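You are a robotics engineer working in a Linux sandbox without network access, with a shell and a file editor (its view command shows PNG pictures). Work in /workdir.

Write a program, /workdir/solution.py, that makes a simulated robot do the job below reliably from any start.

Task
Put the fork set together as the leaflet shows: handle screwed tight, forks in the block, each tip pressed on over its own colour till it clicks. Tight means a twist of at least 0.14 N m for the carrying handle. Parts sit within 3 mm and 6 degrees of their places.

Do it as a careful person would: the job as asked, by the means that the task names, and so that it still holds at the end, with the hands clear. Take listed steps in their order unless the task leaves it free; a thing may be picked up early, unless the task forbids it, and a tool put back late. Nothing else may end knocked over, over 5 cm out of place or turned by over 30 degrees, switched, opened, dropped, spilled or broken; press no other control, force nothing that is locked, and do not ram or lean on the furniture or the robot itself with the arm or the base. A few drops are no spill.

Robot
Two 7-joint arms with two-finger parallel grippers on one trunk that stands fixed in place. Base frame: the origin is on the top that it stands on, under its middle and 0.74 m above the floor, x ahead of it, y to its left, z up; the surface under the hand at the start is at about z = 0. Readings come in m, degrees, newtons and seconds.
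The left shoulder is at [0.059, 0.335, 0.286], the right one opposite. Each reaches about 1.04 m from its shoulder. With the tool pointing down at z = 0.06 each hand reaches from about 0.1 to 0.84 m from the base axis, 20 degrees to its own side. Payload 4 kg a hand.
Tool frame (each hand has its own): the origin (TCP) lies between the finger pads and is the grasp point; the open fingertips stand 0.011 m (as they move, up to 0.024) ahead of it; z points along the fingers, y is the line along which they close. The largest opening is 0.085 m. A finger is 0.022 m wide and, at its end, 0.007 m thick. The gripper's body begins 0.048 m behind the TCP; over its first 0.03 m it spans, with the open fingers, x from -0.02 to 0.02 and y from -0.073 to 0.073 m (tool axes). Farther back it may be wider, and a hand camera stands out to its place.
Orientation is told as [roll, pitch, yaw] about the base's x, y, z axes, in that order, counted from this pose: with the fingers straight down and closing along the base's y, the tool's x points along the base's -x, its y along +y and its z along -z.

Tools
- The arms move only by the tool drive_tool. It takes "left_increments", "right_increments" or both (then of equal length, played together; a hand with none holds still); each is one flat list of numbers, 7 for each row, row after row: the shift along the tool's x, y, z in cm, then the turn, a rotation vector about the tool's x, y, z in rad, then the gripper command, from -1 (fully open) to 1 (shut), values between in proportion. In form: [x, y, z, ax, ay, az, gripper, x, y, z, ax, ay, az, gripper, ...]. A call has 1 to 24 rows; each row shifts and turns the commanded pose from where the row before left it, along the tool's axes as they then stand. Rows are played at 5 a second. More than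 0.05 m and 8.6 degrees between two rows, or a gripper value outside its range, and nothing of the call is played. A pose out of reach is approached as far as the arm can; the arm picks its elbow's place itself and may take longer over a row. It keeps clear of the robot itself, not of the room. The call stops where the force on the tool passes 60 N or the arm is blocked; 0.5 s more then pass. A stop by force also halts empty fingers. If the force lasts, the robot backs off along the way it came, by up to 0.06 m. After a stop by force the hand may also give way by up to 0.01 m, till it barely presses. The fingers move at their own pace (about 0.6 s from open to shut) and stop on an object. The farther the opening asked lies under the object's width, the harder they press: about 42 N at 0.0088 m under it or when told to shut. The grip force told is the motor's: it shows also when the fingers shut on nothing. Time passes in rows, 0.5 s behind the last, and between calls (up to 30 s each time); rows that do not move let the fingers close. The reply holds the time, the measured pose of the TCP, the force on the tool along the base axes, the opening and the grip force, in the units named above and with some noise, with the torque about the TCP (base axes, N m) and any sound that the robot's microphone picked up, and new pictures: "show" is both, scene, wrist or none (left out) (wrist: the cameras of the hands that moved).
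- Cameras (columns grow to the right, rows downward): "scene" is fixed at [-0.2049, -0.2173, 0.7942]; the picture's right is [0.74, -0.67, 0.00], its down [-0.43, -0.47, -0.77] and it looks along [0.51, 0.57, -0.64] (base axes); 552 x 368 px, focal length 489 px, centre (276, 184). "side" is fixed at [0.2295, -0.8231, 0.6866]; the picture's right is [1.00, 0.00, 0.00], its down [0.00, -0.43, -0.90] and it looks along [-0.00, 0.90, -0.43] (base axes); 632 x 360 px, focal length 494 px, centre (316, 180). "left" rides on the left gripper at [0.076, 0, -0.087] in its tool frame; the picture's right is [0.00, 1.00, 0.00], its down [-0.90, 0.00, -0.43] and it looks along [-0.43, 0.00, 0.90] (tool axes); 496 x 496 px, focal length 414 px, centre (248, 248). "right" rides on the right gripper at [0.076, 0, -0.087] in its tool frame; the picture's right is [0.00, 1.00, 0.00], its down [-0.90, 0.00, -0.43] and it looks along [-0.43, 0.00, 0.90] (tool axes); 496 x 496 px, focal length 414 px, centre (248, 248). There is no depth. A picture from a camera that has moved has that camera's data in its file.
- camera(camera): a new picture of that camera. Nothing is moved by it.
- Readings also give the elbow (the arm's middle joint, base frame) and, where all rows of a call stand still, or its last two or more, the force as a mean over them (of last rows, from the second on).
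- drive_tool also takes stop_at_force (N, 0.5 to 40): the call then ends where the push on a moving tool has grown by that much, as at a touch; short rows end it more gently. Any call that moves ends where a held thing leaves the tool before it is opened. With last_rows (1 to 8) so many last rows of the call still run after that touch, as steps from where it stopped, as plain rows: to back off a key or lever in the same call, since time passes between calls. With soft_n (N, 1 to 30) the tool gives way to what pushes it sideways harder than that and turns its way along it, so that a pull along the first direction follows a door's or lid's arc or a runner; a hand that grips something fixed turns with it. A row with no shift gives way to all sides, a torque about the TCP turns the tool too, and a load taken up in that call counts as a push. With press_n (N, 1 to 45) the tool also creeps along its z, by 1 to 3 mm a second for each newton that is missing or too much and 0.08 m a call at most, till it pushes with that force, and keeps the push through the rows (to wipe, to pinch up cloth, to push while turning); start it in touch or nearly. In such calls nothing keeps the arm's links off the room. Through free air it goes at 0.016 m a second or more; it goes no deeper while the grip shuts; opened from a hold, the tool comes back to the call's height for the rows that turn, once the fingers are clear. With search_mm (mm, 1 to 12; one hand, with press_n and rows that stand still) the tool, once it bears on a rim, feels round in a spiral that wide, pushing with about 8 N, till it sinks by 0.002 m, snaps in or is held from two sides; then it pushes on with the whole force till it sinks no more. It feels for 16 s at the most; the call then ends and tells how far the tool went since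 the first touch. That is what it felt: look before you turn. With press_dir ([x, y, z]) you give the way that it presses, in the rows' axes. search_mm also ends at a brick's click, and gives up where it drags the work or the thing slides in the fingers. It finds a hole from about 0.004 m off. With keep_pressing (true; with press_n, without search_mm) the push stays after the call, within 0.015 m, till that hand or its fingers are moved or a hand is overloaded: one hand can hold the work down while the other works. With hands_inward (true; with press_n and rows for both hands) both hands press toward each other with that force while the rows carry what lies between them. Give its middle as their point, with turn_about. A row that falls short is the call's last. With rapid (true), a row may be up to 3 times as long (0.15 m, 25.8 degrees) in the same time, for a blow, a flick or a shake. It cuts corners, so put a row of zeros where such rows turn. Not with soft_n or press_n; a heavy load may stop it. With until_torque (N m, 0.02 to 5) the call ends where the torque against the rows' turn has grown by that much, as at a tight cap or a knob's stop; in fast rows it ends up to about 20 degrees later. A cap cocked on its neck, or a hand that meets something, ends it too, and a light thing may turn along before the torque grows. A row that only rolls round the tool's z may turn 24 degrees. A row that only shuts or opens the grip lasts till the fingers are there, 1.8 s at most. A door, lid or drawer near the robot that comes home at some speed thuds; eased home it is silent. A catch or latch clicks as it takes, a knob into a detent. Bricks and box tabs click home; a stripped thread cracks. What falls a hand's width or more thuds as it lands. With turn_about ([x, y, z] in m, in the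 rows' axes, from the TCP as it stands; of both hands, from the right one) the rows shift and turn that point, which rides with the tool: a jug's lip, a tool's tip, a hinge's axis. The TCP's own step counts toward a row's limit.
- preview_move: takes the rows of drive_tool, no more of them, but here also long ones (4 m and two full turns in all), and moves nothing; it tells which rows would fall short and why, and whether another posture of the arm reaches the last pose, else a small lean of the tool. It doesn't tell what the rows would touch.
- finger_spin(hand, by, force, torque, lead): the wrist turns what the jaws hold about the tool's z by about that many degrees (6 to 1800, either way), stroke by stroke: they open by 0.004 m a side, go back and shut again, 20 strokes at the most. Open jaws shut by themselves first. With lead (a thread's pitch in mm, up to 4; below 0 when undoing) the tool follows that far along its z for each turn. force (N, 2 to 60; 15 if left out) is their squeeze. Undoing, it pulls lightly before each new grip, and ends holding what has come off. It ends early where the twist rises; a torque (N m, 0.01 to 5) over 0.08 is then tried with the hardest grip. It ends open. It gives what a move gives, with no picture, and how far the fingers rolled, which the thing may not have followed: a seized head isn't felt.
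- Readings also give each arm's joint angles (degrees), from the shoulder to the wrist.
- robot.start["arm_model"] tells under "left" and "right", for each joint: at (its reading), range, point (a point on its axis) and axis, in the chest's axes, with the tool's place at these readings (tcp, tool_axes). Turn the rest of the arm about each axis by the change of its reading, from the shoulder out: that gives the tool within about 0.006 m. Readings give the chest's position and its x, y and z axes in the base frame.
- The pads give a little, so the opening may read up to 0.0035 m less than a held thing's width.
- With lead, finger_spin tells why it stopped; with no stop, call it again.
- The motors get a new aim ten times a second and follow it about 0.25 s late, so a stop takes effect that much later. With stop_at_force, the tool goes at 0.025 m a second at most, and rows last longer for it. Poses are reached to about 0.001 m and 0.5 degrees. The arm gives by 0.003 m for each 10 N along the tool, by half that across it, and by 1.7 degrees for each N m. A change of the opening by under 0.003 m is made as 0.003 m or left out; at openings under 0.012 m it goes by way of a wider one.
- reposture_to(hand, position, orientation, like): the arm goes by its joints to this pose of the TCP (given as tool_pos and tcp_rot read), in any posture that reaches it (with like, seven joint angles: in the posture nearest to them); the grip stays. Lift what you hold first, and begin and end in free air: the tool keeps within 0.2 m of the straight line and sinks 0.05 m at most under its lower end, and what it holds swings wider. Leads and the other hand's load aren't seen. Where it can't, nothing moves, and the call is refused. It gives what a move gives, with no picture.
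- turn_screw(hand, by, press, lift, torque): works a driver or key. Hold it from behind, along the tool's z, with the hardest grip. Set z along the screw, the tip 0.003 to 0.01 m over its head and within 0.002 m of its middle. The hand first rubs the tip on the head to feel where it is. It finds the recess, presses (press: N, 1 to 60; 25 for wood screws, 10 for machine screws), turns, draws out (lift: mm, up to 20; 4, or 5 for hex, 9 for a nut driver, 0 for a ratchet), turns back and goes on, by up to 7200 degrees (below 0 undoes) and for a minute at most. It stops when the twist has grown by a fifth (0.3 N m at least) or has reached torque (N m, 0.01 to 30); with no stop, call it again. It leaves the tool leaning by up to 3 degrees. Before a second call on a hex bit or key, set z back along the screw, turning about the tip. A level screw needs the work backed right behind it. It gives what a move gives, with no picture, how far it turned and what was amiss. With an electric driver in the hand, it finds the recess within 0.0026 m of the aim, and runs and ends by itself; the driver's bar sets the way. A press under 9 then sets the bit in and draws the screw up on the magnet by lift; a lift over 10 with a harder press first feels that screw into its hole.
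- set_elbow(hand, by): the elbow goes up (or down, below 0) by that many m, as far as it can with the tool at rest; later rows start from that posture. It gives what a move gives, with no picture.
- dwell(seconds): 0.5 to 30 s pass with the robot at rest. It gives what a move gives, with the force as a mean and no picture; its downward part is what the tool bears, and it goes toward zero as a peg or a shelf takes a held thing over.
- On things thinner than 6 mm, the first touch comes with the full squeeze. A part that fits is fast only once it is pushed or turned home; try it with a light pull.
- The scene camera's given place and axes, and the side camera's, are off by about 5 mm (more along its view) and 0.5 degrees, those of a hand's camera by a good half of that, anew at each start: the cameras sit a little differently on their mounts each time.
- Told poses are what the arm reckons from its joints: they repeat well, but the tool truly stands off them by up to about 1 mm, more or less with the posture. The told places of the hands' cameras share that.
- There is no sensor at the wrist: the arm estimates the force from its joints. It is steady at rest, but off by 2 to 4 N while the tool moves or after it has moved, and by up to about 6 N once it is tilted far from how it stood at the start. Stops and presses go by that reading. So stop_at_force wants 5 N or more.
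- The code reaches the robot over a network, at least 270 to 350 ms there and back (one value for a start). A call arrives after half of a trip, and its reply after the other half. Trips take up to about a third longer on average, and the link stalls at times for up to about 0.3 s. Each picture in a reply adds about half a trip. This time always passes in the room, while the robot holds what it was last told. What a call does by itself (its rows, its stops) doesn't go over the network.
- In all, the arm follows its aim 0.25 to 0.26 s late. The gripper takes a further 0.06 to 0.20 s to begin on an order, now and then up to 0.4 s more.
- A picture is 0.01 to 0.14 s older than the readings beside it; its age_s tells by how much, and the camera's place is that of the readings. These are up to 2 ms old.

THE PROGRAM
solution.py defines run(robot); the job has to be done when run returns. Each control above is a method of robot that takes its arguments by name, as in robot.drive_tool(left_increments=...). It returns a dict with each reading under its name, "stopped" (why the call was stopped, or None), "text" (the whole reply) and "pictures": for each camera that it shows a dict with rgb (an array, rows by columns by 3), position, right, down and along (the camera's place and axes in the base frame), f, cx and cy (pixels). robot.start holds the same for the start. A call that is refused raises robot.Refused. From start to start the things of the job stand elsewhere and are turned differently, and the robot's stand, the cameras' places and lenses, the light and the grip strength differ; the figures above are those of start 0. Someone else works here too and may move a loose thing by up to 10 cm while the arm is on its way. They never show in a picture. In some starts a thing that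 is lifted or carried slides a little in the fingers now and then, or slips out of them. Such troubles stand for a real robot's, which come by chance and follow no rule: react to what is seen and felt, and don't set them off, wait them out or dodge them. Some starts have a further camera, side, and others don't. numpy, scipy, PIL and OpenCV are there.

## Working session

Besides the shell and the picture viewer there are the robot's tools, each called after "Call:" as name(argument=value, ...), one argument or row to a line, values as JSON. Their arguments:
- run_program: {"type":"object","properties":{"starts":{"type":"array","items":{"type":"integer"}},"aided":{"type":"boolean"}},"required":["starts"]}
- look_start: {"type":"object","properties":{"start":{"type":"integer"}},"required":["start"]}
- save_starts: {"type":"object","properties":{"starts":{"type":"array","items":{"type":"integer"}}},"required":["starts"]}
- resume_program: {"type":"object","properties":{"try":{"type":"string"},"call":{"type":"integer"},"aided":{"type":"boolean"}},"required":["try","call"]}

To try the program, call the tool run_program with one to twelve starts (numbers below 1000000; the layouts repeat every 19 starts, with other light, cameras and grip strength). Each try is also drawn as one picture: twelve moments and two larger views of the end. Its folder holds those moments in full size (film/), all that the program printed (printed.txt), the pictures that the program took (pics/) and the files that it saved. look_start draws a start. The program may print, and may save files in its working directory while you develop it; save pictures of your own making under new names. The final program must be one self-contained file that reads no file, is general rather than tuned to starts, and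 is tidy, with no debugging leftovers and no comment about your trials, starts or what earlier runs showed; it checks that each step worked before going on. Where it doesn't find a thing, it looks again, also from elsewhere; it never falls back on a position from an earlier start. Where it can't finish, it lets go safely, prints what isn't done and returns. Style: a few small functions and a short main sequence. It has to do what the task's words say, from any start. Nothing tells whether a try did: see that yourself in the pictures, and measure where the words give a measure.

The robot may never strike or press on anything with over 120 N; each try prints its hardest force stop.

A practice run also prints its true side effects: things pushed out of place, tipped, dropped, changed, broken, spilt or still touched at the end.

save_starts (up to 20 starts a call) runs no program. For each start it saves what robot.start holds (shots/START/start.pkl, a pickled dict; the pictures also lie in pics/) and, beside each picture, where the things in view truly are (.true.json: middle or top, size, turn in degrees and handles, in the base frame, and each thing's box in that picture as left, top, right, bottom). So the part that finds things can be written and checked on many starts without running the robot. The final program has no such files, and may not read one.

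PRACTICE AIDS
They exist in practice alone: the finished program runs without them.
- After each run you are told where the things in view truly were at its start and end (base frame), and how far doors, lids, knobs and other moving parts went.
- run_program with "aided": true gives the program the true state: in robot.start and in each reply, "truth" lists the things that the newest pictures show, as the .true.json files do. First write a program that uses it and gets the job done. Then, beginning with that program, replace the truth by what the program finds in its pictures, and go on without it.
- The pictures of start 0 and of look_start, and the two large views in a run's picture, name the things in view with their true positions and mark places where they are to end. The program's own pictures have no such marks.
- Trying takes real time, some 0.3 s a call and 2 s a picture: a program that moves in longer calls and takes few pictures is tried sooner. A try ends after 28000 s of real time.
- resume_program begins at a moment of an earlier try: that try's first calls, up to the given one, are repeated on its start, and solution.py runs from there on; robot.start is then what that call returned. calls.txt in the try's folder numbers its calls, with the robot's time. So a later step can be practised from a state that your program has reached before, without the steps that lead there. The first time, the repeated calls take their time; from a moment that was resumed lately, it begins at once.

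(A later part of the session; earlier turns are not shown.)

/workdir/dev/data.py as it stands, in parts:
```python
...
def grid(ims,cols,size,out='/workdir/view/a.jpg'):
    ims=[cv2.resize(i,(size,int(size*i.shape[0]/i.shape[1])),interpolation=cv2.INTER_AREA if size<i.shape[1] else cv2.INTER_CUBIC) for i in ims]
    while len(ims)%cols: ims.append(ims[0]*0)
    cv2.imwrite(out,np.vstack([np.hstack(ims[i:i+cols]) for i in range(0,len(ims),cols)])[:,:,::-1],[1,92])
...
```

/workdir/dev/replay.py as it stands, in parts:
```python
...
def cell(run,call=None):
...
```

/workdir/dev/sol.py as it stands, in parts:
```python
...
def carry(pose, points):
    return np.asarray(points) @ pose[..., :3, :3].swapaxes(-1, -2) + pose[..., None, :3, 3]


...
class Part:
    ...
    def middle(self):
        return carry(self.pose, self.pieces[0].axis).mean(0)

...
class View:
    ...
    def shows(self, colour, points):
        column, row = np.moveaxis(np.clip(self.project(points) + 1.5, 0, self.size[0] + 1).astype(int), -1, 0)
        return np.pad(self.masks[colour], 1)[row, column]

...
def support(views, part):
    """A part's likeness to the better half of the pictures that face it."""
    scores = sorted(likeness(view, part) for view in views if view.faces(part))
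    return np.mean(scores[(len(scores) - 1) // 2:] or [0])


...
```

Call:
run_program(
  starts=[190,191,192,193,194,195,196,197,198,199,200,201],
)

```text
start 190: the program ran to its end; ended at 1828 s after 720 calls; force stops 0; side effects: none; picture: runs/026_start190/film.png
truly, at the start (base frame, m): dipping fork middle [0.343, 0.723, 0.03], turned -90.0 degrees; dipping fork middle [0.343, 0.682, 0.03], turned -90.0 degrees; dipping fork middle [0.343, 0.641, 0.03], turned -90.0 degrees; dipping fork middle [0.343, 0.6, 0.03], turned -90.0 degrees; dipping fork middle [0.343, 0.559, 0.03], turned -90.0 degrees; dipping fork middle [0.343, 0.518, 0.03], turned -90.0 degrees; carrying handle middle [0.35, 0.051, 0.016], turned 113.0 degrees; red fork tip middle [0.454, 0.293, 0.009], turned 132.0 degrees; yellow fork tip middle [0.137, 0.236, 0.009], turned 27.0 degrees; green fork tip middle [0.233, 0.328, 0.009], turned 78.0 degrees; blue fork tip middle [0.268, 0.453, 0.009], turned -146.0 degrees; white fork tip middle [0.245, 0.371, 0.009], turned -101.0 degrees; purple fork tip middle [0.269, 0.072, 0.009], turned -126.0 degrees; bouillon cube middle [0.431, -0.058, 0.02], turned -108.0 degrees; fork block middle [0.35, 0.285, 0.081], turned -90.0 degrees; small shallot middle [0.371, -0.058, 0.02], turned -115.0 degrees
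truly, at the end (base frame, m): dipping fork middle [0.356, 0.154, 0.133], turned -66.0 degrees; dipping fork middle [0.356, 0.192, 0.133], turned -48.0 degrees; dipping fork middle [0.356, 0.229, 0.133], turned -42.0 degrees; dipping fork middle [0.356, 0.416, 0.133], turned -143.0 degrees; dipping fork middle [0.356, 0.378, 0.133], turned -146.0 degrees; dipping fork middle [0.357, 0.34, 0.133], turned -159.0 degrees; carrying handle middle [0.356, 0.285, 0.205], turned 161.0 degrees; red fork tip middle [0.356, 0.416, 0.244], turned 151.0 degrees; yellow fork tip middle [0.356, 0.378, 0.244], turned -72.0 degrees; green fork tip middle [0.357, 0.34, 0.244], turned 48.0 degrees; blue fork tip middle [0.356, 0.229, 0.244], turned -169.0 degrees; white fork tip middle [0.356, 0.192, 0.244], turned 5.0 degrees; purple fork tip middle [0.356, 0.154, 0.244], turned -137.0 degrees; yellow infuser basket middle [0.328, -0.595, 0.028], turned -90.0 degrees; green infuser basket middle [0.236, -0.595, 0.028], turned -90.0 degrees; red infuser basket middle [0.42, -0.595, 0.028], turned -90.0 degrees

start 191: the program ran to its end; ended at 1066 s after 375 calls; force stops 0; side effects: none; picture: runs/026_start191/film.png
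truly, at the start (base frame, m): dipping fork middle [0.224, 0.704, 0.03], turned -76.0 degrees; dipping fork middle [0.233, 0.664, 0.03], turned -76.0 degrees; dipping fork middle [0.243, 0.625, 0.03], turned -76.0 degrees; dipping fork middle [0.253, 0.585, 0.03], turned -76.0 degrees; dipping fork middle [0.263, 0.545, 0.03], turned -76.0 degrees; dipping fork middle [0.272, 0.505, 0.03], turned -76.0 degrees; carrying handle middle [0.252, 0.051, 0.016], turned 115.0 degrees; red fork tip middle [0.234, 0.269, 0.009], turned 145.0 degrees; yellow fork tip middle [0.191, 0.214, 0.009], turned 139.0 degrees; green fork tip middle [0.163, 0.391, 0.009], turned 169.0 degrees; blue fork tip middle [0.262, 0.326, 0.009], turned 9.0 degrees; white fork tip middle [0.183, 0.291, 0.009], turned 90.0 degrees; purple fork tip middle [0.441, 0.475, 0.009], turned -104.0 degrees; leaflet middle [0.585, 0.57, 0.133], turned -90.0 degrees; bouillon cube middle [0.431, -0.058, 0.02], turned -108.0 degrees; fork block middle [0.35, 0.285, 0.081], turned -90.0 degrees
truly, at the end (base frame, m): dipping fork middle [0.356, 0.154, 0.133], turned -81.0 degrees; dipping fork middle [0.356, 0.192, 0.133], turned -55.0 degrees; dipping fork middle [0.356, 0.23, 0.133], turned -35.0 degrees; dipping fork middle [0.356, 0.416, 0.133], turned -165.0 degrees; dipping fork middle [0.356, 0.378, 0.133], turned 176.0 degrees; dipping fork middle [0.356, 0.34, 0.133], turned 179.0 degrees; carrying handle middle [0.356, 0.285, 0.205], turned -56.0 degrees; red fork tip middle [0.356, 0.416, 0.244], turned 174.0 degrees; yellow fork tip middle [0.356, 0.378, 0.244], turned 49.0 degrees; green fork tip middle [0.356, 0.34, 0.245], turned 118.0 degrees; blue fork tip middle [0.356, 0.23, 0.244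], turned 9.0 degrees; white fork tip middle [0.356, 0.192, 0.244], turned 72.0 degrees; purple fork tip middle [0.356, 0.154, 0.244], turned 175.0 degrees; yellow infuser basket middle [0.328, -0.595, 0.028], turned -90.0 degrees; green infuser basket middle [0.236, -0.595, 0.028], turned -90.0 degrees; notched rest middle [0.266, 0.613, 0.016], turned -76.0 degrees

start 192: the program ran to its end; ended at 1004 s after 365 calls; force stops 0; side effects: none; picture: runs/026_start192/film.png
truly, at the start (base frame, m): dipping fork middle [0.269, 0.721, 0.03], turned -85.0 degrees; dipping fork middle [0.273, 0.68, 0.03], turned -85.0 degrees; dipping fork middle [0.277, 0.64, 0.03], turned -85.0 degrees; dipping fork middle [0.281, 0.599, 0.03], turned -85.0 degrees; dipping fork middle [0.284, 0.558, 0.03], turned -85.0 degrees; dipping fork middle [0.288, 0.517, 0.03], turned -85.0 degrees; carrying handle middle [0.476, 0.169, 0.016], turned 12.0 degrees; red fork tip middle [0.311, 0.054, 0.009], turned -1.0 degrees; yellow fork tip middle [0.433, 0.448, 0.009], turned 109.0 degrees; green fork tip middle [0.482, 0.294, 0.009], turned 82.0 degrees; blue fork tip middle [0.141, 0.415, 0.009], turned 4.0 degrees; white fork tip middle [0.431, 0.388, 0.009], turned -158.0 degrees; purple fork tip middle [0.223, 0.102, 0.009], turned 79.0 degrees; small shallot middle [0.371, -0.058, 0.02], turned -115.0 degrees; notched rest middle [0.298, 0.621, 0.016], turned -85.0 degrees; bouillon cube middle [0.431, -0.058, 0.02], turned -108.0 degrees
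truly, at the end (base frame, m): dipping fork middle [0.356, 0.154, 0.133], turned -68.0 degrees; dipping fork middle [0.356, 0.191, 0.133], turned -48.0 degrees; dipping fork middle [0.356, 0.23, 0.133], turned -14.0 degrees; dipping fork middle [0.357, 0.416, 0.133], turned -157.0 degrees; dipping fork middle [0.357, 0.378, 0.133], turned -176.0 degrees; dipping fork middle [0.356, 0.34, 0.133], turned -171.0 degrees; carrying handle middle [0.356, 0.285, 0.205], turned -46.0 degrees; red fork tip middle [0.357, 0.416, 0.244], turned 40.0 degrees; yellow fork tip middle [0.357, 0.378, 0.244], turned 119.0 degrees; green fork tip middle [0.356, 0.34, 0.244], turned 113.0 degrees; blue fork tip middle [0.356, 0.23, 0.244], turned -26.0 degrees; white fork tip middle [0.356, 0.191, 0.244], turned 122.0 degrees; purple fork tip middle [0.356, 0.154, 0.244], turned 69.0 degrees; yellow infuser basket middle [0.328, -0.595, 0.028], turned -90.0 degrees; green infuser basket middle [0.236, -0.595, 0.028], turned -90.0 degrees; notched rest middle [0.298, 0.622, 0.016], turned -84.0 degrees

start 193: the program ran to its end; ended at 1031 s after 348 calls; force stops 0; side effects: none; picture: runs/026_start193/film.png
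truly, at the start (base frame, m): dipping fork middle [0.347, 0.35, 0.03], turned -81.0 degrees; dipping fork middle [0.353, 0.309, 0.03], turned -81.0 degrees; dipping fork middle [0.36, 0.269, 0.03], turned -81.0 degrees; dipping fork middle [0.366, 0.228, 0.03], turned -81.0 degrees; dipping fork middle [0.373, 0.188, 0.03], turned -81.0 degrees; dipping fork middle [0.379, 0.147, 0.03], turned -81.0 degrees; carrying handle middle [0.185, -0.009, 0.016], turned -119.0 degrees; red fork tip middle [0.305, 0.05, 0.009], turned 9.0 degrees; yellow fork tip middle [0.272, 0.218, 0.009], turned -51.0 degrees; green fork tip middle [0.273, -0.03, 0.009], turned -79.0 degrees; blue fork tip middle [0.565, -0.163, 0.009], turned -138.0 degrees; white fork tip middle [0.298, -0.285, 0.009], turned 108.0 degrees; purple fork tip middle [0.137, -0.164, 0.009], turned -139.0 degrees; fork block middle [0.4, -0.065, 0.081], turned -90.0 degrees; leaflet middle [0.604, 0.17, 0.133], turned -90.0 degrees; notched rest middle [0.382, 0.252, 0.016], turned -81.0 degrees
truly, at the end (base frame, m): dipping fork middle [0.406, -0.196, 0.133], turned -120.0 degrees; dipping fork middle [0.406, -0.158, 0.133], turned -101.0 degrees; dipping fork middle [0.406, -0.12, 0.133], turned -87.0 degrees; dipping fork middle [0.406, 0.066, 0.133], turned -123.0 degrees; dipping fork middle [0.406, 0.028, 0.133], turned -127.0 degrees; dipping fork middle [0.406, -0.01, 0.133], turned -110.0 degrees; carrying handle middle [0.406, -0.065, 0.205], turned 66.0 degrees; red fork tip middle [0.406, 0.066, 0.244], turned -3.0 degrees; yellow fork tip middle [0.406, 0.028, 0.244], turned -63.0 degrees; green fork tip middle [0.406, -0.01, 0.244], turned -92.0 degrees; blue fork tip middle [0.406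, -0.12, 0.244], turned -120.0 degrees; white fork tip middle [0.406, -0.158, 0.244], turned 129.0 degrees; purple fork tip middle [0.406, -0.196, 0.244], turned -8.0 degrees; lemongrass chunk middle [0.301, -0.528, 0.019], turned -80.0 degrees; lime chunk middle [0.361, -0.528, 0.021], turned -82.0 degrees; mushroom cap middle [0.301, -0.468, 0.02], turned -78.0 degrees

start 194: the program ran to its end; ended at 1256 s after 465 calls; force stops 0; side effects: none; picture: runs/026_start194/film.png
truly, at the start (base frame, m): dipping fork middle [0.34, 0.463, 0.03], turned -83.0 degrees; dipping fork middle [0.344, 0.422, 0.03], turned -83.0 degrees; dipping fork middle [0.349, 0.381, 0.03], turned -83.0 degrees; dipping fork middle [0.354, 0.34, 0.03], turned -83.0 degrees; dipping fork middle [0.358, 0.3, 0.03], turned -83.0 degrees; dipping fork middle [0.363, 0.259, 0.03], turned -83.0 degrees; carrying handle middle [0.218, -0.001, 0.016], turned 162.0 degrees; red fork tip middle [0.251, -0.189, 0.009], turned -161.0 degrees; yellow fork tip middle [0.222, -0.132, 0.009], turned 2.0 degrees; green fork tip middle [0.449, -0.166, 0.009], turned -165.0 degrees; blue fork tip middle [0.317, 0.075, 0.009], turned 160.0 degrees; white fork tip middle [0.289, 0.195, 0.009], turned -31.0 degrees; purple fork tip middle [0.303, 0.016, 0.009], turned 99.0 degrees; fork block middle [0.4, 0.035, 0.081], turned -90.0 degrees; leaflet middle [0.611, 0.264, 0.133], turned -85.0 degrees; spring onion chunk middle [0.301, -0.308, 0.02], turned -69.0 degrees
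truly, at the end (base frame, m): dipping fork middle [0.407, -0.096, 0.133], turned -97.0 degrees; dipping fork middle [0.406, -0.058, 0.133], turned -88.0 degrees; dipping fork middle [0.406, -0.02, 0.133], turned -63.0 degrees; dipping fork middle [0.406, 0.165, 0.133], turned -113.0 degrees; dipping fork middle [0.406, 0.128, 0.133], turned 153.0 degrees; dipping fork middle [0.406, 0.09, 0.133], turned 154.0 degrees; carrying handle middle [0.406, 0.035, 0.205], turned -145.0 degrees; red fork tip middle [0.406, 0.165, 0.244], turned -113.0 degrees; yellow fork tip middle [0.406, 0.128, 0.244], turned 13.0 degrees; green fork tip middle [0.406, 0.09, 0.244], turned -175.0 degrees; blue fork tip middle [0.406, -0.02, 0.244], turned 150.0 degrees; white fork tip middle [0.406, -0.058, 0.244], turned -163.0 degrees; purple fork tip middle [0.407, -0.096, 0.244], turned 88.0 degrees; notched rest middle [0.371, 0.366, 0.016], turned -83.0 degrees; lemongrass chunk middle [0.301, -0.428, 0.019], turned -80.0 degrees; marble holder middle [0.361, -0.64, 0.015], turned -90.0 degrees

start 195: the program ran to its end; ended at 991 s after 337 calls; force stops 0; side effects: none; picture: runs/026_start195/film.png
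truly, at the start (base frame, m): dipping fork middle [0.396, 0.397, 0.03], turned -93.0 degrees; dipping fork middle [0.394, 0.356, 0.03], turned -93.0 degrees; dipping fork middle [0.393, 0.315, 0.03], turned -93.0 degrees; dipping fork middle [0.391, 0.274, 0.03], turned -93.0 degrees; dipping fork middle [0.389, 0.233, 0.03], turned -93.0 degrees; dipping fork middle [0.387, 0.192, 0.03], turned -93.0 degrees; carrying handle middle [0.203, -0.096, 0.016], turned -175.0 degrees; red fork tip middle [0.292, -0.017, 0.009], turned 105.0 degrees; yellow fork tip middle [0.172, 0.032, 0.009], turned -81.0 degrees; green fork tip middle [0.254, -0.171, 0.009], turned 20.0 degrees; blue fork tip middle [0.248, 0.049, 0.009], turned -19.0 degrees; white fork tip middle [0.39, -0.319, 0.009], turned -40.0 degrees; purple fork tip middle [0.319, -0.177, 0.009], turned -90.0 degrees; fork block middle [0.4, -0.065, 0.081], turned -90.0 degrees; notched rest middle [0.411, 0.294, 0.016], turned -93.0 degrees; leaflet middle [0.627, 0.204, 0.133], turned -89.0 degrees
truly, at the end (base frame, m): dipping fork middle [0.406, -0.196, 0.133], turned -113.0 degrees; dipping fork middle [0.406, -0.158, 0.133], turned -80.0 degrees; dipping fork middle [0.406, -0.12, 0.133], turned -72.0 degrees; dipping fork middle [0.406, 0.066, 0.133], turned -124.0 degrees; dipping fork middle [0.406, 0.028, 0.133], turned -114.0 degrees; dipping fork middle [0.406, -0.01, 0.133], turned -110.0 degrees; carrying handle middle [0.406, -0.065, 0.205], turned 63.0 degrees; red fork tip middle [0.406, 0.066, 0.244], turned 127.0 degrees; yellow fork tip middle [0.406, 0.028, 0.244], turned 30.0 degrees; green fork tip middle [0.406, -0.01, 0.244], turned 9.0 degrees; blue fork tip middle [0.406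, -0.12, 0.244], turned 93.0 degrees; white fork tip middle [0.406, -0.158, 0.244], turned -39.0 degrees; purple fork tip middle [0.406, -0.196, 0.244], turned -131.0 degrees; lemongrass chunk middle [0.301, -0.528, 0.019], turned -80.0 degrees; lime chunk middle [0.361, -0.528, 0.021], turned -82.0 degrees; mushroom cap middle [0.301, -0.468, 0.02], turned -78.0 degrees

start 196: the program ran to its end; ended at 1243 s after 453 calls; force stops 0; side effects: none; picture: runs/026_start196/film.png
truly, at the start (base frame, m): dipping fork middle [0.315, 0.373, 0.03], turned -106.0 degrees; dipping fork middle [0.304, 0.333, 0.03], turned -106.0 degrees; dipping fork middle [0.292, 0.294, 0.03], turned -106.0 degrees; dipping fork middle [0.281, 0.254, 0.03], turned -106.0 degrees; dipping fork middle [0.27, 0.215, 0.03], turned -106.0 degrees; dipping fork middle [0.259, 0.176, 0.03], turned -106.0 degrees; carrying handle middle [0.171, -0.017, 0.016], turned 21.0 degrees; red fork tip middle [0.509, -0.303, 0.009], turned 70.0 degrees; yellow fork tip middle [0.515, -0.084, 0.009], turned 10.0 degrees; green fork tip middle [0.279, -0.053, 0.009], turned -102.0 degrees; blue fork tip middle [0.27, -0.15, 0.009], turned 155.0 degrees; white fork tip middle [0.288, -0.226, 0.009], turned 148.0 degrees; purple fork tip middle [0.321, -0.034, 0.009], turned -122.0 degrees; fork block middle [0.4, -0.065, 0.081], turned -90.0 degrees; notched rest middle [0.306, 0.269, 0.016], turned -106.0 degrees
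truly, at the end (base frame, m): dipping fork middle [0.407, -0.196, 0.133], turned -97.0 degrees; dipping fork middle [0.406, -0.158, 0.133], turned -105.0 degrees; dipping fork middle [0.406, -0.119, 0.133], turned -72.0 degrees; dipping fork middle [0.406, 0.066, 0.133], turned -113.0 degrees; dipping fork middle [0.406, 0.028, 0.133], turned -113.0 degrees; dipping fork middle [0.406, -0.009, 0.133], turned -109.0 degrees; carrying handle middle [0.406, -0.065, 0.205], turned -176.0 degrees; red fork tip middle [0.406, 0.066, 0.244], turned 104.0 degrees; yellow fork tip middle [0.406, 0.028, 0.244], turned 12.0 degrees; green fork tip middle [0.406, -0.009, 0.244], turned -92.0 degrees; blue fork tip middle [0.406, -0.119, 0.244], turned 176.0 degrees; white fork tip middle [0.406, -0.158, 0.244], turned 163.0 degrees; purple fork tip middle [0.407, -0.196, 0.244], turned -161.0 degrees; lemongrass chunk middle [0.301, -0.528, 0.019], turned -80.0 degrees; lime chunk middle [0.361, -0.528, 0.021], turned -82.0 degrees; mushroom cap middle [0.301, -0.468, 0.02], turned -78.0 degrees

start 197: the program ran to its end; ended at 1020 s after 359 calls; force stops 0; side effects: none; picture: runs/026_start197/film.png
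truly, at the start (base frame, m): dipping fork middle [0.297, 0.782, 0.03], turned -104.0 degrees; dipping fork middle [0.287, 0.742, 0.03], turned -104.0 degrees; dipping fork middle [0.278, 0.702, 0.03], turned -104.0 degrees; dipping fork middle [0.268, 0.663, 0.03], turned -104.0 degrees; dipping fork middle [0.258, 0.623, 0.03], turned -104.0 degrees; dipping fork middle [0.248, 0.583, 0.03], turned -104.0 degrees; carrying handle middle [0.286, 0.312, 0.016], turned 66.0 degrees; red fork tip middle [0.47, 0.1, 0.009], turned 155.0 degrees; yellow fork tip middle [0.259, 0.49, 0.009], turned -74.0 degrees; green fork tip middle [0.395, 0.081, 0.009], turned 14.0 degrees; blue fork tip middle [0.201, 0.206, 0.009], turned -63.0 degrees; white fork tip middle [0.143, 0.349, 0.009], turned 143.0 degrees; purple fork tip middle [0.211, 0.418, 0.009], turned -84.0 degrees; small peeled clove middle [0.361, -0.008, 0.02], turned -93.0 degrees; small shallot middle [0.421, -0.008, 0.02], turned -115.0 degrees; spring onion chunk middle [0.301, -0.008, 0.02], turned -69.0 degrees
truly, at the end (base frame, m): dipping fork middle [0.406, 0.204, 0.133], turned -39.0 degrees; dipping fork middle [0.407, 0.242, 0.133], turned -41.0 degrees; dipping fork middle [0.406, 0.28, 0.133], turned -9.0 degrees; dipping fork middle [0.407, 0.466, 0.133], turned -161.0 degrees; dipping fork middle [0.407, 0.428, 0.133], turned -161.0 degrees; dipping fork middle [0.407, 0.39, 0.133], turned -150.0 degrees; carrying handle middle [0.406, 0.335, 0.205], turned -55.0 degrees; red fork tip middle [0.407, 0.466, 0.244], turned -145.0 degrees; yellow fork tip middle [0.407, 0.428, 0.244], turned -34.0 degrees; green fork tip middle [0.407, 0.39, 0.244], turned 93.0 degrees; blue fork tip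 middle [0.406, 0.28, 0.244], turned -144.0 degrees; white fork tip middle [0.407, 0.242, 0.244], turned 93.0 degrees; purple fork tip middle [0.406, 0.204, 0.244], turned -113.0 degrees; green infuser basket middle [0.286, -0.545, 0.028], turned -90.0 degrees; yellow infuser basket middle [0.378, -0.545, 0.028], turned -90.0 degrees; notched rest middle [0.292, 0.679, 0.016], turned -104.0 degrees

start 198: the program ran to its end; ended at 1229 s after 465 calls; force stops 0; side effects: none; picture: runs/026_start198/film.png
truly, at the start (base frame, m): dipping fork middle [0.366, 0.748, 0.03], turned -91.0 degrees; dipping fork middle [0.365, 0.707, 0.03], turned -91.0 degrees; dipping fork middle [0.365, 0.666, 0.03], turned -91.0 degrees; dipping fork middle [0.364, 0.625, 0.03], turned -91.0 degrees; dipping fork middle [0.363, 0.584, 0.03], turned -91.0 degrees; dipping fork middle [0.363, 0.543, 0.03], turned -91.0 degrees; carrying handle middle [0.277, 0.282, 0.016], turned 50.0 degrees; red fork tip middle [0.191, 0.414, 0.009], turned 175.0 degrees; yellow fork tip middle [0.182, 0.3, 0.009], turned -149.0 degrees; green fork tip middle [0.165, 0.145, 0.009], turned -50.0 degrees; blue fork tip middle [0.388, 0.084, 0.009], turned -19.0 degrees; white fork tip middle [0.258, 0.156, 0.009], turned 58.0 degrees; purple fork tip middle [0.303, 0.157, 0.009], turned -104.0 degrees; small peeled clove middle [0.361, -0.008, 0.02], turned -93.0 degrees; small shallot middle [0.421, -0.008, 0.02], turned -115.0 degrees; spring onion chunk middle [0.301, -0.008, 0.02], turned -69.0 degrees
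truly, at the end (base frame, m): dipping fork middle [0.406, 0.204, 0.133], turned -41.0 degrees; dipping fork middle [0.406, 0.242, 0.133], turned -43.0 degrees; dipping fork middle [0.407, 0.28, 0.133], turned -37.0 degrees; dipping fork middle [0.407, 0.466, 0.133], turned -152.0 degrees; dipping fork middle [0.407, 0.428, 0.133], turned -167.0 degrees; dipping fork middle [0.407, 0.39, 0.133], turned -169.0 degrees; carrying handle middle [0.406, 0.335, 0.205], turned -55.0 degrees; red fork tip middle [0.407, 0.466, 0.244], turned 75.0 degrees; yellow fork tip middle [0.407, 0.428, 0.244], turned -179.0 degrees; green fork tip middle [0.406, 0.39, 0.244], turned -52.0 degrees; blue fork tip middle [0.407, 0.28, 0.244], turned -105.0 degrees; white fork tip middle [0.406, 0.242, 0.244], turned 38.0 degrees; purple fork tip middle [0.406, 0.204, 0.244], turned -121.0 degrees; green infuser basket middle [0.286, -0.545, 0.028], turned -90.0 degrees; yellow infuser basket middle [0.378, -0.545, 0.028], turned -90.0 degrees; fork block middle [0.4, 0.335, 0.081], turned -90.0 degrees

start 199: the program ran to its end; ended at 1858 s after 702 calls; force stops 0; side effects: none; picture: runs/026_start199/film.png
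truly, at the start (base frame, m): dipping fork middle [0.394, 0.392, 0.03], turned -94.0 degrees; dipping fork middle [0.391, 0.351, 0.03], turned -94.0 degrees; dipping fork middle [0.388, 0.31, 0.03], turned -94.0 degrees; dipping fork middle [0.386, 0.269, 0.03], turned -94.0 degrees; dipping fork middle [0.383, 0.228, 0.03], turned -94.0 degrees; dipping fork middle [0.38, 0.187, 0.03], turned -94.0 degrees; carrying handle middle [0.269, 0.084, 0.016], turned -125.0 degrees; red fork tip middle [0.51, -0.265, 0.009], turned 61.0 degrees; yellow fork tip middle [0.193, -0.202, 0.009], turned -56.0 degrees; green fork tip middle [0.235, -0.24, 0.009], turned -83.0 degrees; blue fork tip middle [0.425, -0.323, 0.009], turned 55.0 degrees; white fork tip middle [0.388, -0.26, 0.009], turned -96.0 degrees; purple fork tip middle [0.184, 0.2, 0.009], turned 173.0 degrees; fork block middle [0.4, -0.065, 0.081], turned -90.0 degrees; leaflet middle [0.63, 0.214, 0.133], turned -89.0 degrees; notched rest middle [0.406, 0.288, 0.016], turned -94.0 degrees
truly, at the end (base frame, m): dipping fork middle [0.407, -0.196, 0.133], turned -114.0 degrees; dipping fork middle [0.406, -0.158, 0.133], turned -94.0 degrees; dipping fork middle [0.407, -0.12, 0.133], turned -65.0 degrees; dipping fork middle [0.406, 0.066, 0.133], turned -113.0 degrees; dipping fork middle [0.407, 0.028, 0.133], turned 157.0 degrees; dipping fork middle [0.406, -0.01, 0.133], turned 148.0 degrees; carrying handle middle [0.406, -0.065, 0.205], turned 60.0 degrees; red fork tip middle [0.406, 0.066, 0.244], turned 102.0 degrees; yellow fork tip middle [0.407, 0.028, 0.244], turned 94.0 degrees; green fork tip middle [0.406, -0.01, 0.245], turned -62.0 degrees; blue fork tip middle [0.407, -0.12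, 0.244], turned 65.0 degrees; white fork tip middle [0.406, -0.158, 0.244], turned -96.0 degrees; purple fork tip middle [0.407, -0.196, 0.244], turned 103.0 degrees; lemongrass chunk middle [0.301, -0.528, 0.019], turned -80.0 degrees; lime chunk middle [0.361, -0.528, 0.021], turned -82.0 degrees; mushroom cap middle [0.301, -0.468, 0.02], turned -78.0 degrees

start 200: the program ran to its end; ended at 993 s after 337 calls; force stops 0; side effects: none; picture: runs/026_start200/film.png
truly, at the start (base frame, m): dipping fork middle [0.355, 0.359, 0.03], turned -92.0 degrees; dipping fork middle [0.354, 0.318, 0.03], turned -92.0 degrees; dipping fork middle [0.352, 0.277, 0.03], turned -92.0 degrees; dipping fork middle [0.351, 0.236, 0.03], turned -92.0 degrees; dipping fork middle [0.349, 0.195, 0.03], turned -92.0 degrees; dipping fork middle [0.348, 0.154, 0.03], turned -92.0 degrees; carrying handle middle [0.269, -0.294, 0.016], turned -77.0 degrees; red fork tip middle [0.275, 0.033, 0.009], turned -164.0 degrees; yellow fork tip middle [0.22, -0.048, 0.009], turned -9.0 degrees; green fork tip middle [0.343, -0.275, 0.009], turned 11.0 degrees; blue fork tip middle [0.489, 0.091, 0.009], turned 68.0 degrees; white fork tip middle [0.269, -0.04, 0.009], turned -26.0 degrees; purple fork tip middle [0.287, -0.091, 0.009], turned 2.0 degrees; fork block middle [0.4, -0.065, 0.081], turned -90.0 degrees; notched rest middle [0.371, 0.256, 0.016], turned -92.0 degrees; leaflet middle [0.635, 0.22, 0.133], turned -90.0 degrees
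truly, at the end (base frame, m): dipping fork middle [0.407, -0.196, 0.133], turned -104.0 degrees; dipping fork middle [0.407, -0.158, 0.133], turned -97.0 degrees; dipping fork middle [0.406, -0.12, 0.133], turned -87.0 degrees; dipping fork middle [0.406, 0.066, 0.133], turned 144.0 degrees; dipping fork middle [0.406, 0.028, 0.133], turned 154.0 degrees; dipping fork middle [0.406, -0.01, 0.133], turned 151.0 degrees; carrying handle middle [0.406, -0.065, 0.205], turned 169.0 degrees; red fork tip middle [0.406, 0.066, 0.244], turned -145.0 degrees; yellow fork tip middle [0.406, 0.028, 0.244], turned 9.0 degrees; green fork tip middle [0.406, -0.01, 0.244], turned 29.0 degrees; blue fork tip middle [0.406, -0.12, 0.244], turned 40.0 degrees; white fork tip middle [0.407, -0.158, 0.244], turned 104.0 degrees; purple fork tip middle [0.407, -0.196, 0.244], turned 150.0 degrees; lemongrass chunk middle [0.301, -0.528, 0.019], turned -80.0 degrees; lime chunk middle [0.361, -0.528, 0.021], turned -82.0 degrees; mushroom cap middle [0.301, -0.468, 0.02], turned -78.0 degrees

start 201: the program ran to its end; ended at 2898 s after 1198 calls; force stops 0; side effects: none; picture: runs/026_start201/film.png
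truly, at the start (base frame, m): dipping fork middle [0.32, 0.649, 0.03], turned -83.0 degrees; dipping fork middle [0.325, 0.608, 0.03], turned -83.0 degrees; dipping fork middle [0.329, 0.567, 0.03], turned -83.0 degrees; dipping fork middle [0.334, 0.526, 0.03], turned -83.0 degrees; dipping fork middle [0.339, 0.486, 0.03], turned -83.0 degrees; dipping fork middle [0.343, 0.445, 0.03], turned -83.0 degrees; carrying handle middle [0.317, -0.009, 0.016], turned 67.0 degrees; red fork tip middle [0.143, 0.238, 0.009], turned 107.0 degrees; yellow fork tip middle [0.15, 0.585, 0.009], turned 102.0 degrees; green fork tip middle [0.129, -0.005, 0.009], turned 142.0 degrees; blue fork tip middle [0.255, 0.314, 0.009], turned -94.0 degrees; white fork tip middle [0.195, 0.206, 0.009], turned -124.0 degrees; purple fork tip middle [0.254, 0.132, 0.009], turned 126.0 degrees; leaflet middle [0.578, 0.516, 0.133], turned -92.0 degrees; small shallot middle [0.371, -0.108, 0.02], turned -115.0 degrees; bouillon cube middle [0.431, -0.108, 0.02], turned -108.0 degrees
truly, at the end (base frame, m): dipping fork middle [0.356, 0.104, 0.133], turned -43.0 degrees; dipping fork middle [0.356, 0.142, 0.133], turned -29.0 degrees; dipping fork middle [0.356, 0.18, 0.133], turned -33.0 degrees; dipping fork middle [0.357, 0.366, 0.133], turned -135.0 degrees; dipping fork middle [0.357, 0.328, 0.133], turned -143.0 degrees; dipping fork middle [0.357, 0.29, 0.133], turned -153.0 degrees; carrying handle middle [0.356, 0.235, 0.205], turned -129.0 degrees; red fork tip middle [0.357, 0.366, 0.244], turned 26.0 degrees; yellow fork tip middle [0.356, 0.328, 0.244], turned 102.0 degrees; green fork tip middle [0.357, 0.29, 0.244], turned 70.0 degrees; blue fork tip middle [0.356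, 0.18, 0.244], turned -104.0 degrees; white fork tip middle [0.356, 0.142, 0.244], turned -135.0 degrees; purple fork tip middle [0.356, 0.104, 0.244], turned 128.0 degrees; yellow infuser basket middle [0.328, -0.645, 0.028], turned -90.0 degrees; green infuser basket middle [0.236, -0.645, 0.028], turned -90.0 degrees; notched rest middle [0.351, 0.547, 0.016], turned -84.0 degrees
```

```bash
cd /workdir; cp -r src /tmp/src_026; mkdir -p keep; cp dev/sol.py keep/sol_026.py; python dev/odd.py 026 | grep -v "has left the hand" | sed -E 's/ t=[0-9.]+//; s/EXAMINE [a-z ]+\[/EX [/; s/Mishap: the//' | cut -c1-150; grep -c "HEARD snap" runs/026*/dbg.txt
```

```text
== 026_start190
[84] fetched handle right lean -80 roll 0 gap 0.0096
 [86] bring/insert/travel/reposture STOP stopped (right hand): the held thing left the tool HEARD None
[189] EX [0.237 0.146 0.016] -> handle [0.232 0.15 0.016] tilt 90
[330] fetched fork left lean -80 roll 10 gap 0.0129
 insert 127.8
[451] fetched white tip right lean 7 roll 0 gap 0.0168
 [452] bring/insert/travel/follow STOP stopped in row 14 (right hand): the held thing left the tool HEARD thud
[552] EX [0.256 0.081 0.009] -> white tip [0.257 0.082 0.009] tilt 90
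[564] fetched white tip right lean 135 roll 0 gap 0.0177
 white tip has to be laid down and gripped anew.
 lay_down -0.3
[665] EX [0.12 0.117 0.009] -> white tip [0.121 0.116 0.009] tilt 90
The fork set is put together.
cpu 164 MB 486 calls 721 pics 100
== 026_start191
[106] hover fork [0.272 0.505 0.03 ] tilt 90 like 0.32 ag 0.56 moved 0.6
The fork set is put together.
cpu 91 MB 233 calls 376 pics 31
== 026_start192
[107] hover fork [0.286 0.517 0.03 ] tilt 90 like 0.33 ag 0.52 moved 2.3
[125] hover fork [0.282 0.558 0.03 ] tilt 90 like 0.30 ag 0.51 moved 2.3
[142] hover fork [0.278 0.599 0.03 ] tilt 90 like 0.30 ag 0.56 moved 2.5
[161] hover fork [0.275 0.639 0.03 ] tilt 90 like 0.30 ag 0.50 moved 1.6
[203] hover fork [0.267 0.721 0.03 ] tilt 90 like 0.30 ag 0.36 moved 1.9
The fork set is put together.
cpu 96 MB 234 calls 366 pics 31
== 026_start193
The fork set is put together.
cpu 119 MB 234 calls 349 pics 31
== 026_start194
[313] fetched white tip right lean 0 roll 0 gap 0.0167
 [314] bring/insert/travel/follow STOP stopped in row 7 (right hand): the held thing left the tool HEARD None
[416] EX [0.268 0.271 0.009] -> white tip [0.268 0.271 0.008] tilt 90
The fork set is put together.
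cpu 122 MB 374 calls 466 pics 54
== 026_start195
The fork set is put together.
cpu 120 MB 233 calls 338 pics 31
== 026_start196
[225] fetched red tip right lean 0 roll 0 gap 0.0163
 [232] bring/insert/release/jaws STOP None HEARD thud
 red tip has not clicked home.
[335] EX [0.485 0.053 0.009] -> red tip [0.485 0.052 0.009] tilt 90
The fork set is put together.
cpu 134 MB 373 calls 454 pics 54
== 026_start197
[130] fetched fork left lean 60 roll 0 gap 0.0131
 insert -5.2
The fork set is put together.
cpu 88 MB 233 calls 360 pics 31
== 026_start198
[300] fetched blue tip left lean -7 roll 0 gap 0.0163
 [301] bring/insert/travel/follow STOP stopped in row 12 (left hand): the held thing left the tool HEARD thud
[381] block right False False
[400] EX [0.574 0.068 0.009] -> blue tip [0.574 0.069 0.008] tilt 90
The fork set is put together.
cpu 96 MB 372 calls 466 pics 54
== 026_start199
[103] hover fork [0.378 0.187 0.03 ] tilt 90 like 0.31 ag 0.56 moved 1.5
[124] hover fork [0.382 0.228 0.03 ] tilt 90 like 0.35 ag 0.55 moved 0.7
[259] fetched yellow tip left lean 0 roll 0 gap 0.0166
 [260] bring/insert/travel/follow STOP stopped in row 13 (left hand): the held thing left the tool HEARD thud
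[365] EX [ 0.356 -0.167 0.009] -> yellow tip [ 0.353 -0.169 0.02 ] tilt 90
[381] fetched yellow tip left lean 135 roll 0 gap 0.0176
 yellow tip has to be laid down and gripped anew.
 [382] clear_hands/lay_down/travel/follow STOP stopped in row 6 (left hand): the held thing left the tool HEARD None
[458] block left False False
[483] EX [ 0.311 -0.239 0.009] -> yellow tip [ 0.311 -0.239 0.008] tilt 90
[495] fetched yellow tip left lean -90 roll 0 gap 0.0163
 yellow tip has to be laid down and gripped anew.
 lay_down -1.0
[594] EX [ 0.51 -0.108 0.009] -> yellow tip [ 0.51 -0.107 0.008] tilt 90
The fork set is put together.
cpu 252 MB 487 calls 703 pics 100
== 026_start200
[104] hover fork [0.346 0.154 0.03 ] tilt 90 like 0.30 ag 0.54 moved 2.2
[122] hover fork [0.347 0.196 0.03 ] tilt 90 like 0.29 ag 0.53 moved 2.7
[144] hover fork [0.348 0.237 0.03 ] tilt 90 like 0.30 ag 0.58 moved 2.5
The fork set is put together.
cpu 126 MB 235 calls 338 pics 31
== 026_start201
[85] fetched handle left lean -80 roll 0 gap 0.01
 insert 6.4
 [90] bring/insert STOP stopped in row 3 (left hand): it sank and bears again, or is held from two sides HEARD None
[162] fetched fork left lean -60 roll -10 gap 0.0132
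 insert 128.1
 insert 128.5
[256] fetched red tip right lean 22 roll 0 gap 0.0168
 [261] DEVIATES bring/insert/feel/follow elbow 5 tcp 7.9 [ 64. 50. 1. 43. 5. 66. -16.] [ 64. 49. 1. 43. 5. 66. -16.]
 [263] DEVIATES bring/insert/release/follow elbow 3 tcp 7.4 [ 64. 46. 1. 42. 5. 71. -16.] [ 64. 46. 2. 42. 5. 70. -16.]
[303] fetched green tip left lean -7 roll 0 gap 0.0168
 [304] bring/insert/travel/follow STOP stopped in row 13 (left hand): the held thing left the tool HEARD thud
[385] block right False False
[407] EX [ 0.276 -0.126 0.009] -> green tip [ 0.275 -0.122 0.02 ] tilt 90
Mishap: something is in the way of the fingers at the green tip.
[497] block right False False
[521] EX [ 0.275 -0.119 0.009] -> green tip [ 0.275 -0.123 0.021] tilt 90
[533] fetched green tip left lean -108 roll 0 gap 0.0164
 green tip has to be laid down and gripped anew.
 lay_down 0.6
[618] block right False False
[636] EX [ 0.516 -0.078 0.009] -> green tip [ 0.516 -0.079 0.008] tilt 90
[694] fetched white tip right lean 0 roll 0 gap 0.0164
 [695] bring/insert/travel/follow STOP stopped in row 17 (right hand): the held thing left the tool HEARD thud
[772] block right False False
[796] EX [0.48 0.456 0.009] -> None
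[813] EX [ 0.358 -0.036 0.009] -> None
[830] EX [0.358 0.042 0.009] -> None
[845] EX [ 0.358 -0.036 0.009] -> None
[867] EX [0.303 0.385 0.009] -> None
[886] EX [0.215 0.162 0.009] -> None
[1003] EX [0.222 0.215 0.009] -> None
[1025] EX [0.224 0.307 0.009] -> None
Mishap: no loose white tip is in sight.
[1103] block right False False
[1128] EX [0.48 0.456 0.009] -> None
[1146] EX [0.308 0.159 0.009] -> white tip [0.308 0.166 0.02 ] tilt 0
The fork set is put together.
cpu 224 MB 490 calls 1199 pics 201
runs/026_start190/dbg.txt:6
runs/026_start191/dbg.txt:6
runs/026_start192/dbg.txt:6
runs/026_start193/dbg.txt:6
runs/026_start194/dbg.txt:6
runs/026_start195/dbg.txt:6
runs/026_start196/dbg.txt:6
runs/026_start197/dbg.txt:6
runs/026_start198/dbg.txt:6
runs/026_start199/dbg.txt:6
runs/026_start200/dbg.txt:6
runs/026_start201/dbg.txt:6
```

```bash
cd /workdir; cat > dev/t_forklike.py <<'E'
import sys; sys.path[:0]=['/workdir/dev']
from replay import *
ims=[]
for run in sys.argv[1:]:
    c,V,L=cell(run); sv=[v for v in V if 'survey' in v.stack]; forks=sorted([p for p in c.loose if p.name=='fork'],key=lambda p:p.middle[1])
    print(run,'support',np.array([S.support(sv,p) for p in c.loose]))
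    H=[v for v in V if 'pick_up' in v.stack][1:7]
    v,p=H[1],forks[1]
    print('  ',[v.shows(q.colour,S.carry(p.pose,q.axis[1:-1])).mean().round(2) for q in p.pieces])
    m=np.zeros_like(v.rgb); m[v.masks['walnut']]=(200,100,0); m[v.masks['steel']]=(200,200,255); m[v.masks['table']]+=np.uint8((0,50,0))
    ims+=[np.clip((v.rgb/255.)**.7*300,0,255).astype(np.uint8),m]
data.grid(ims,4,380)
E
python dev/t_forklike.py 026_start192 026_start200 026_start191 026_start199
```

```text
026_start192 support [1.    0.97  0.967 0.962 0.952 0.926 0.892 1.    1.    1.    1.    1.    1.   ]
   [np.float64(0.0), np.float64(1.0), np.float64(0.86), np.float64(1.0)]
026_start200 support [0.929 1.    0.996 0.984 0.979 0.946 0.854 1.    1.    1.    1.    1.    1.   ]
   [np.float64(0.0), np.float64(1.0), np.float64(1.0), np.float64(1.0)]
026_start191 support [0.998 0.973 0.969 0.961 0.922 0.915 0.861 1.    1.    1.    1.    1.    1.   ]
   [np.float64(0.14), np.float64(0.57), np.float64(1.0), np.float64(1.0)]
026_start199 support [0.944 1.    0.981 0.972 0.971 0.963 0.896 1.    1.    1.    1.    0.8   1.   ]
   [np.float64(0.0), np.float64(1.0), np.float64(1.0), np.float64(1.0)]
```

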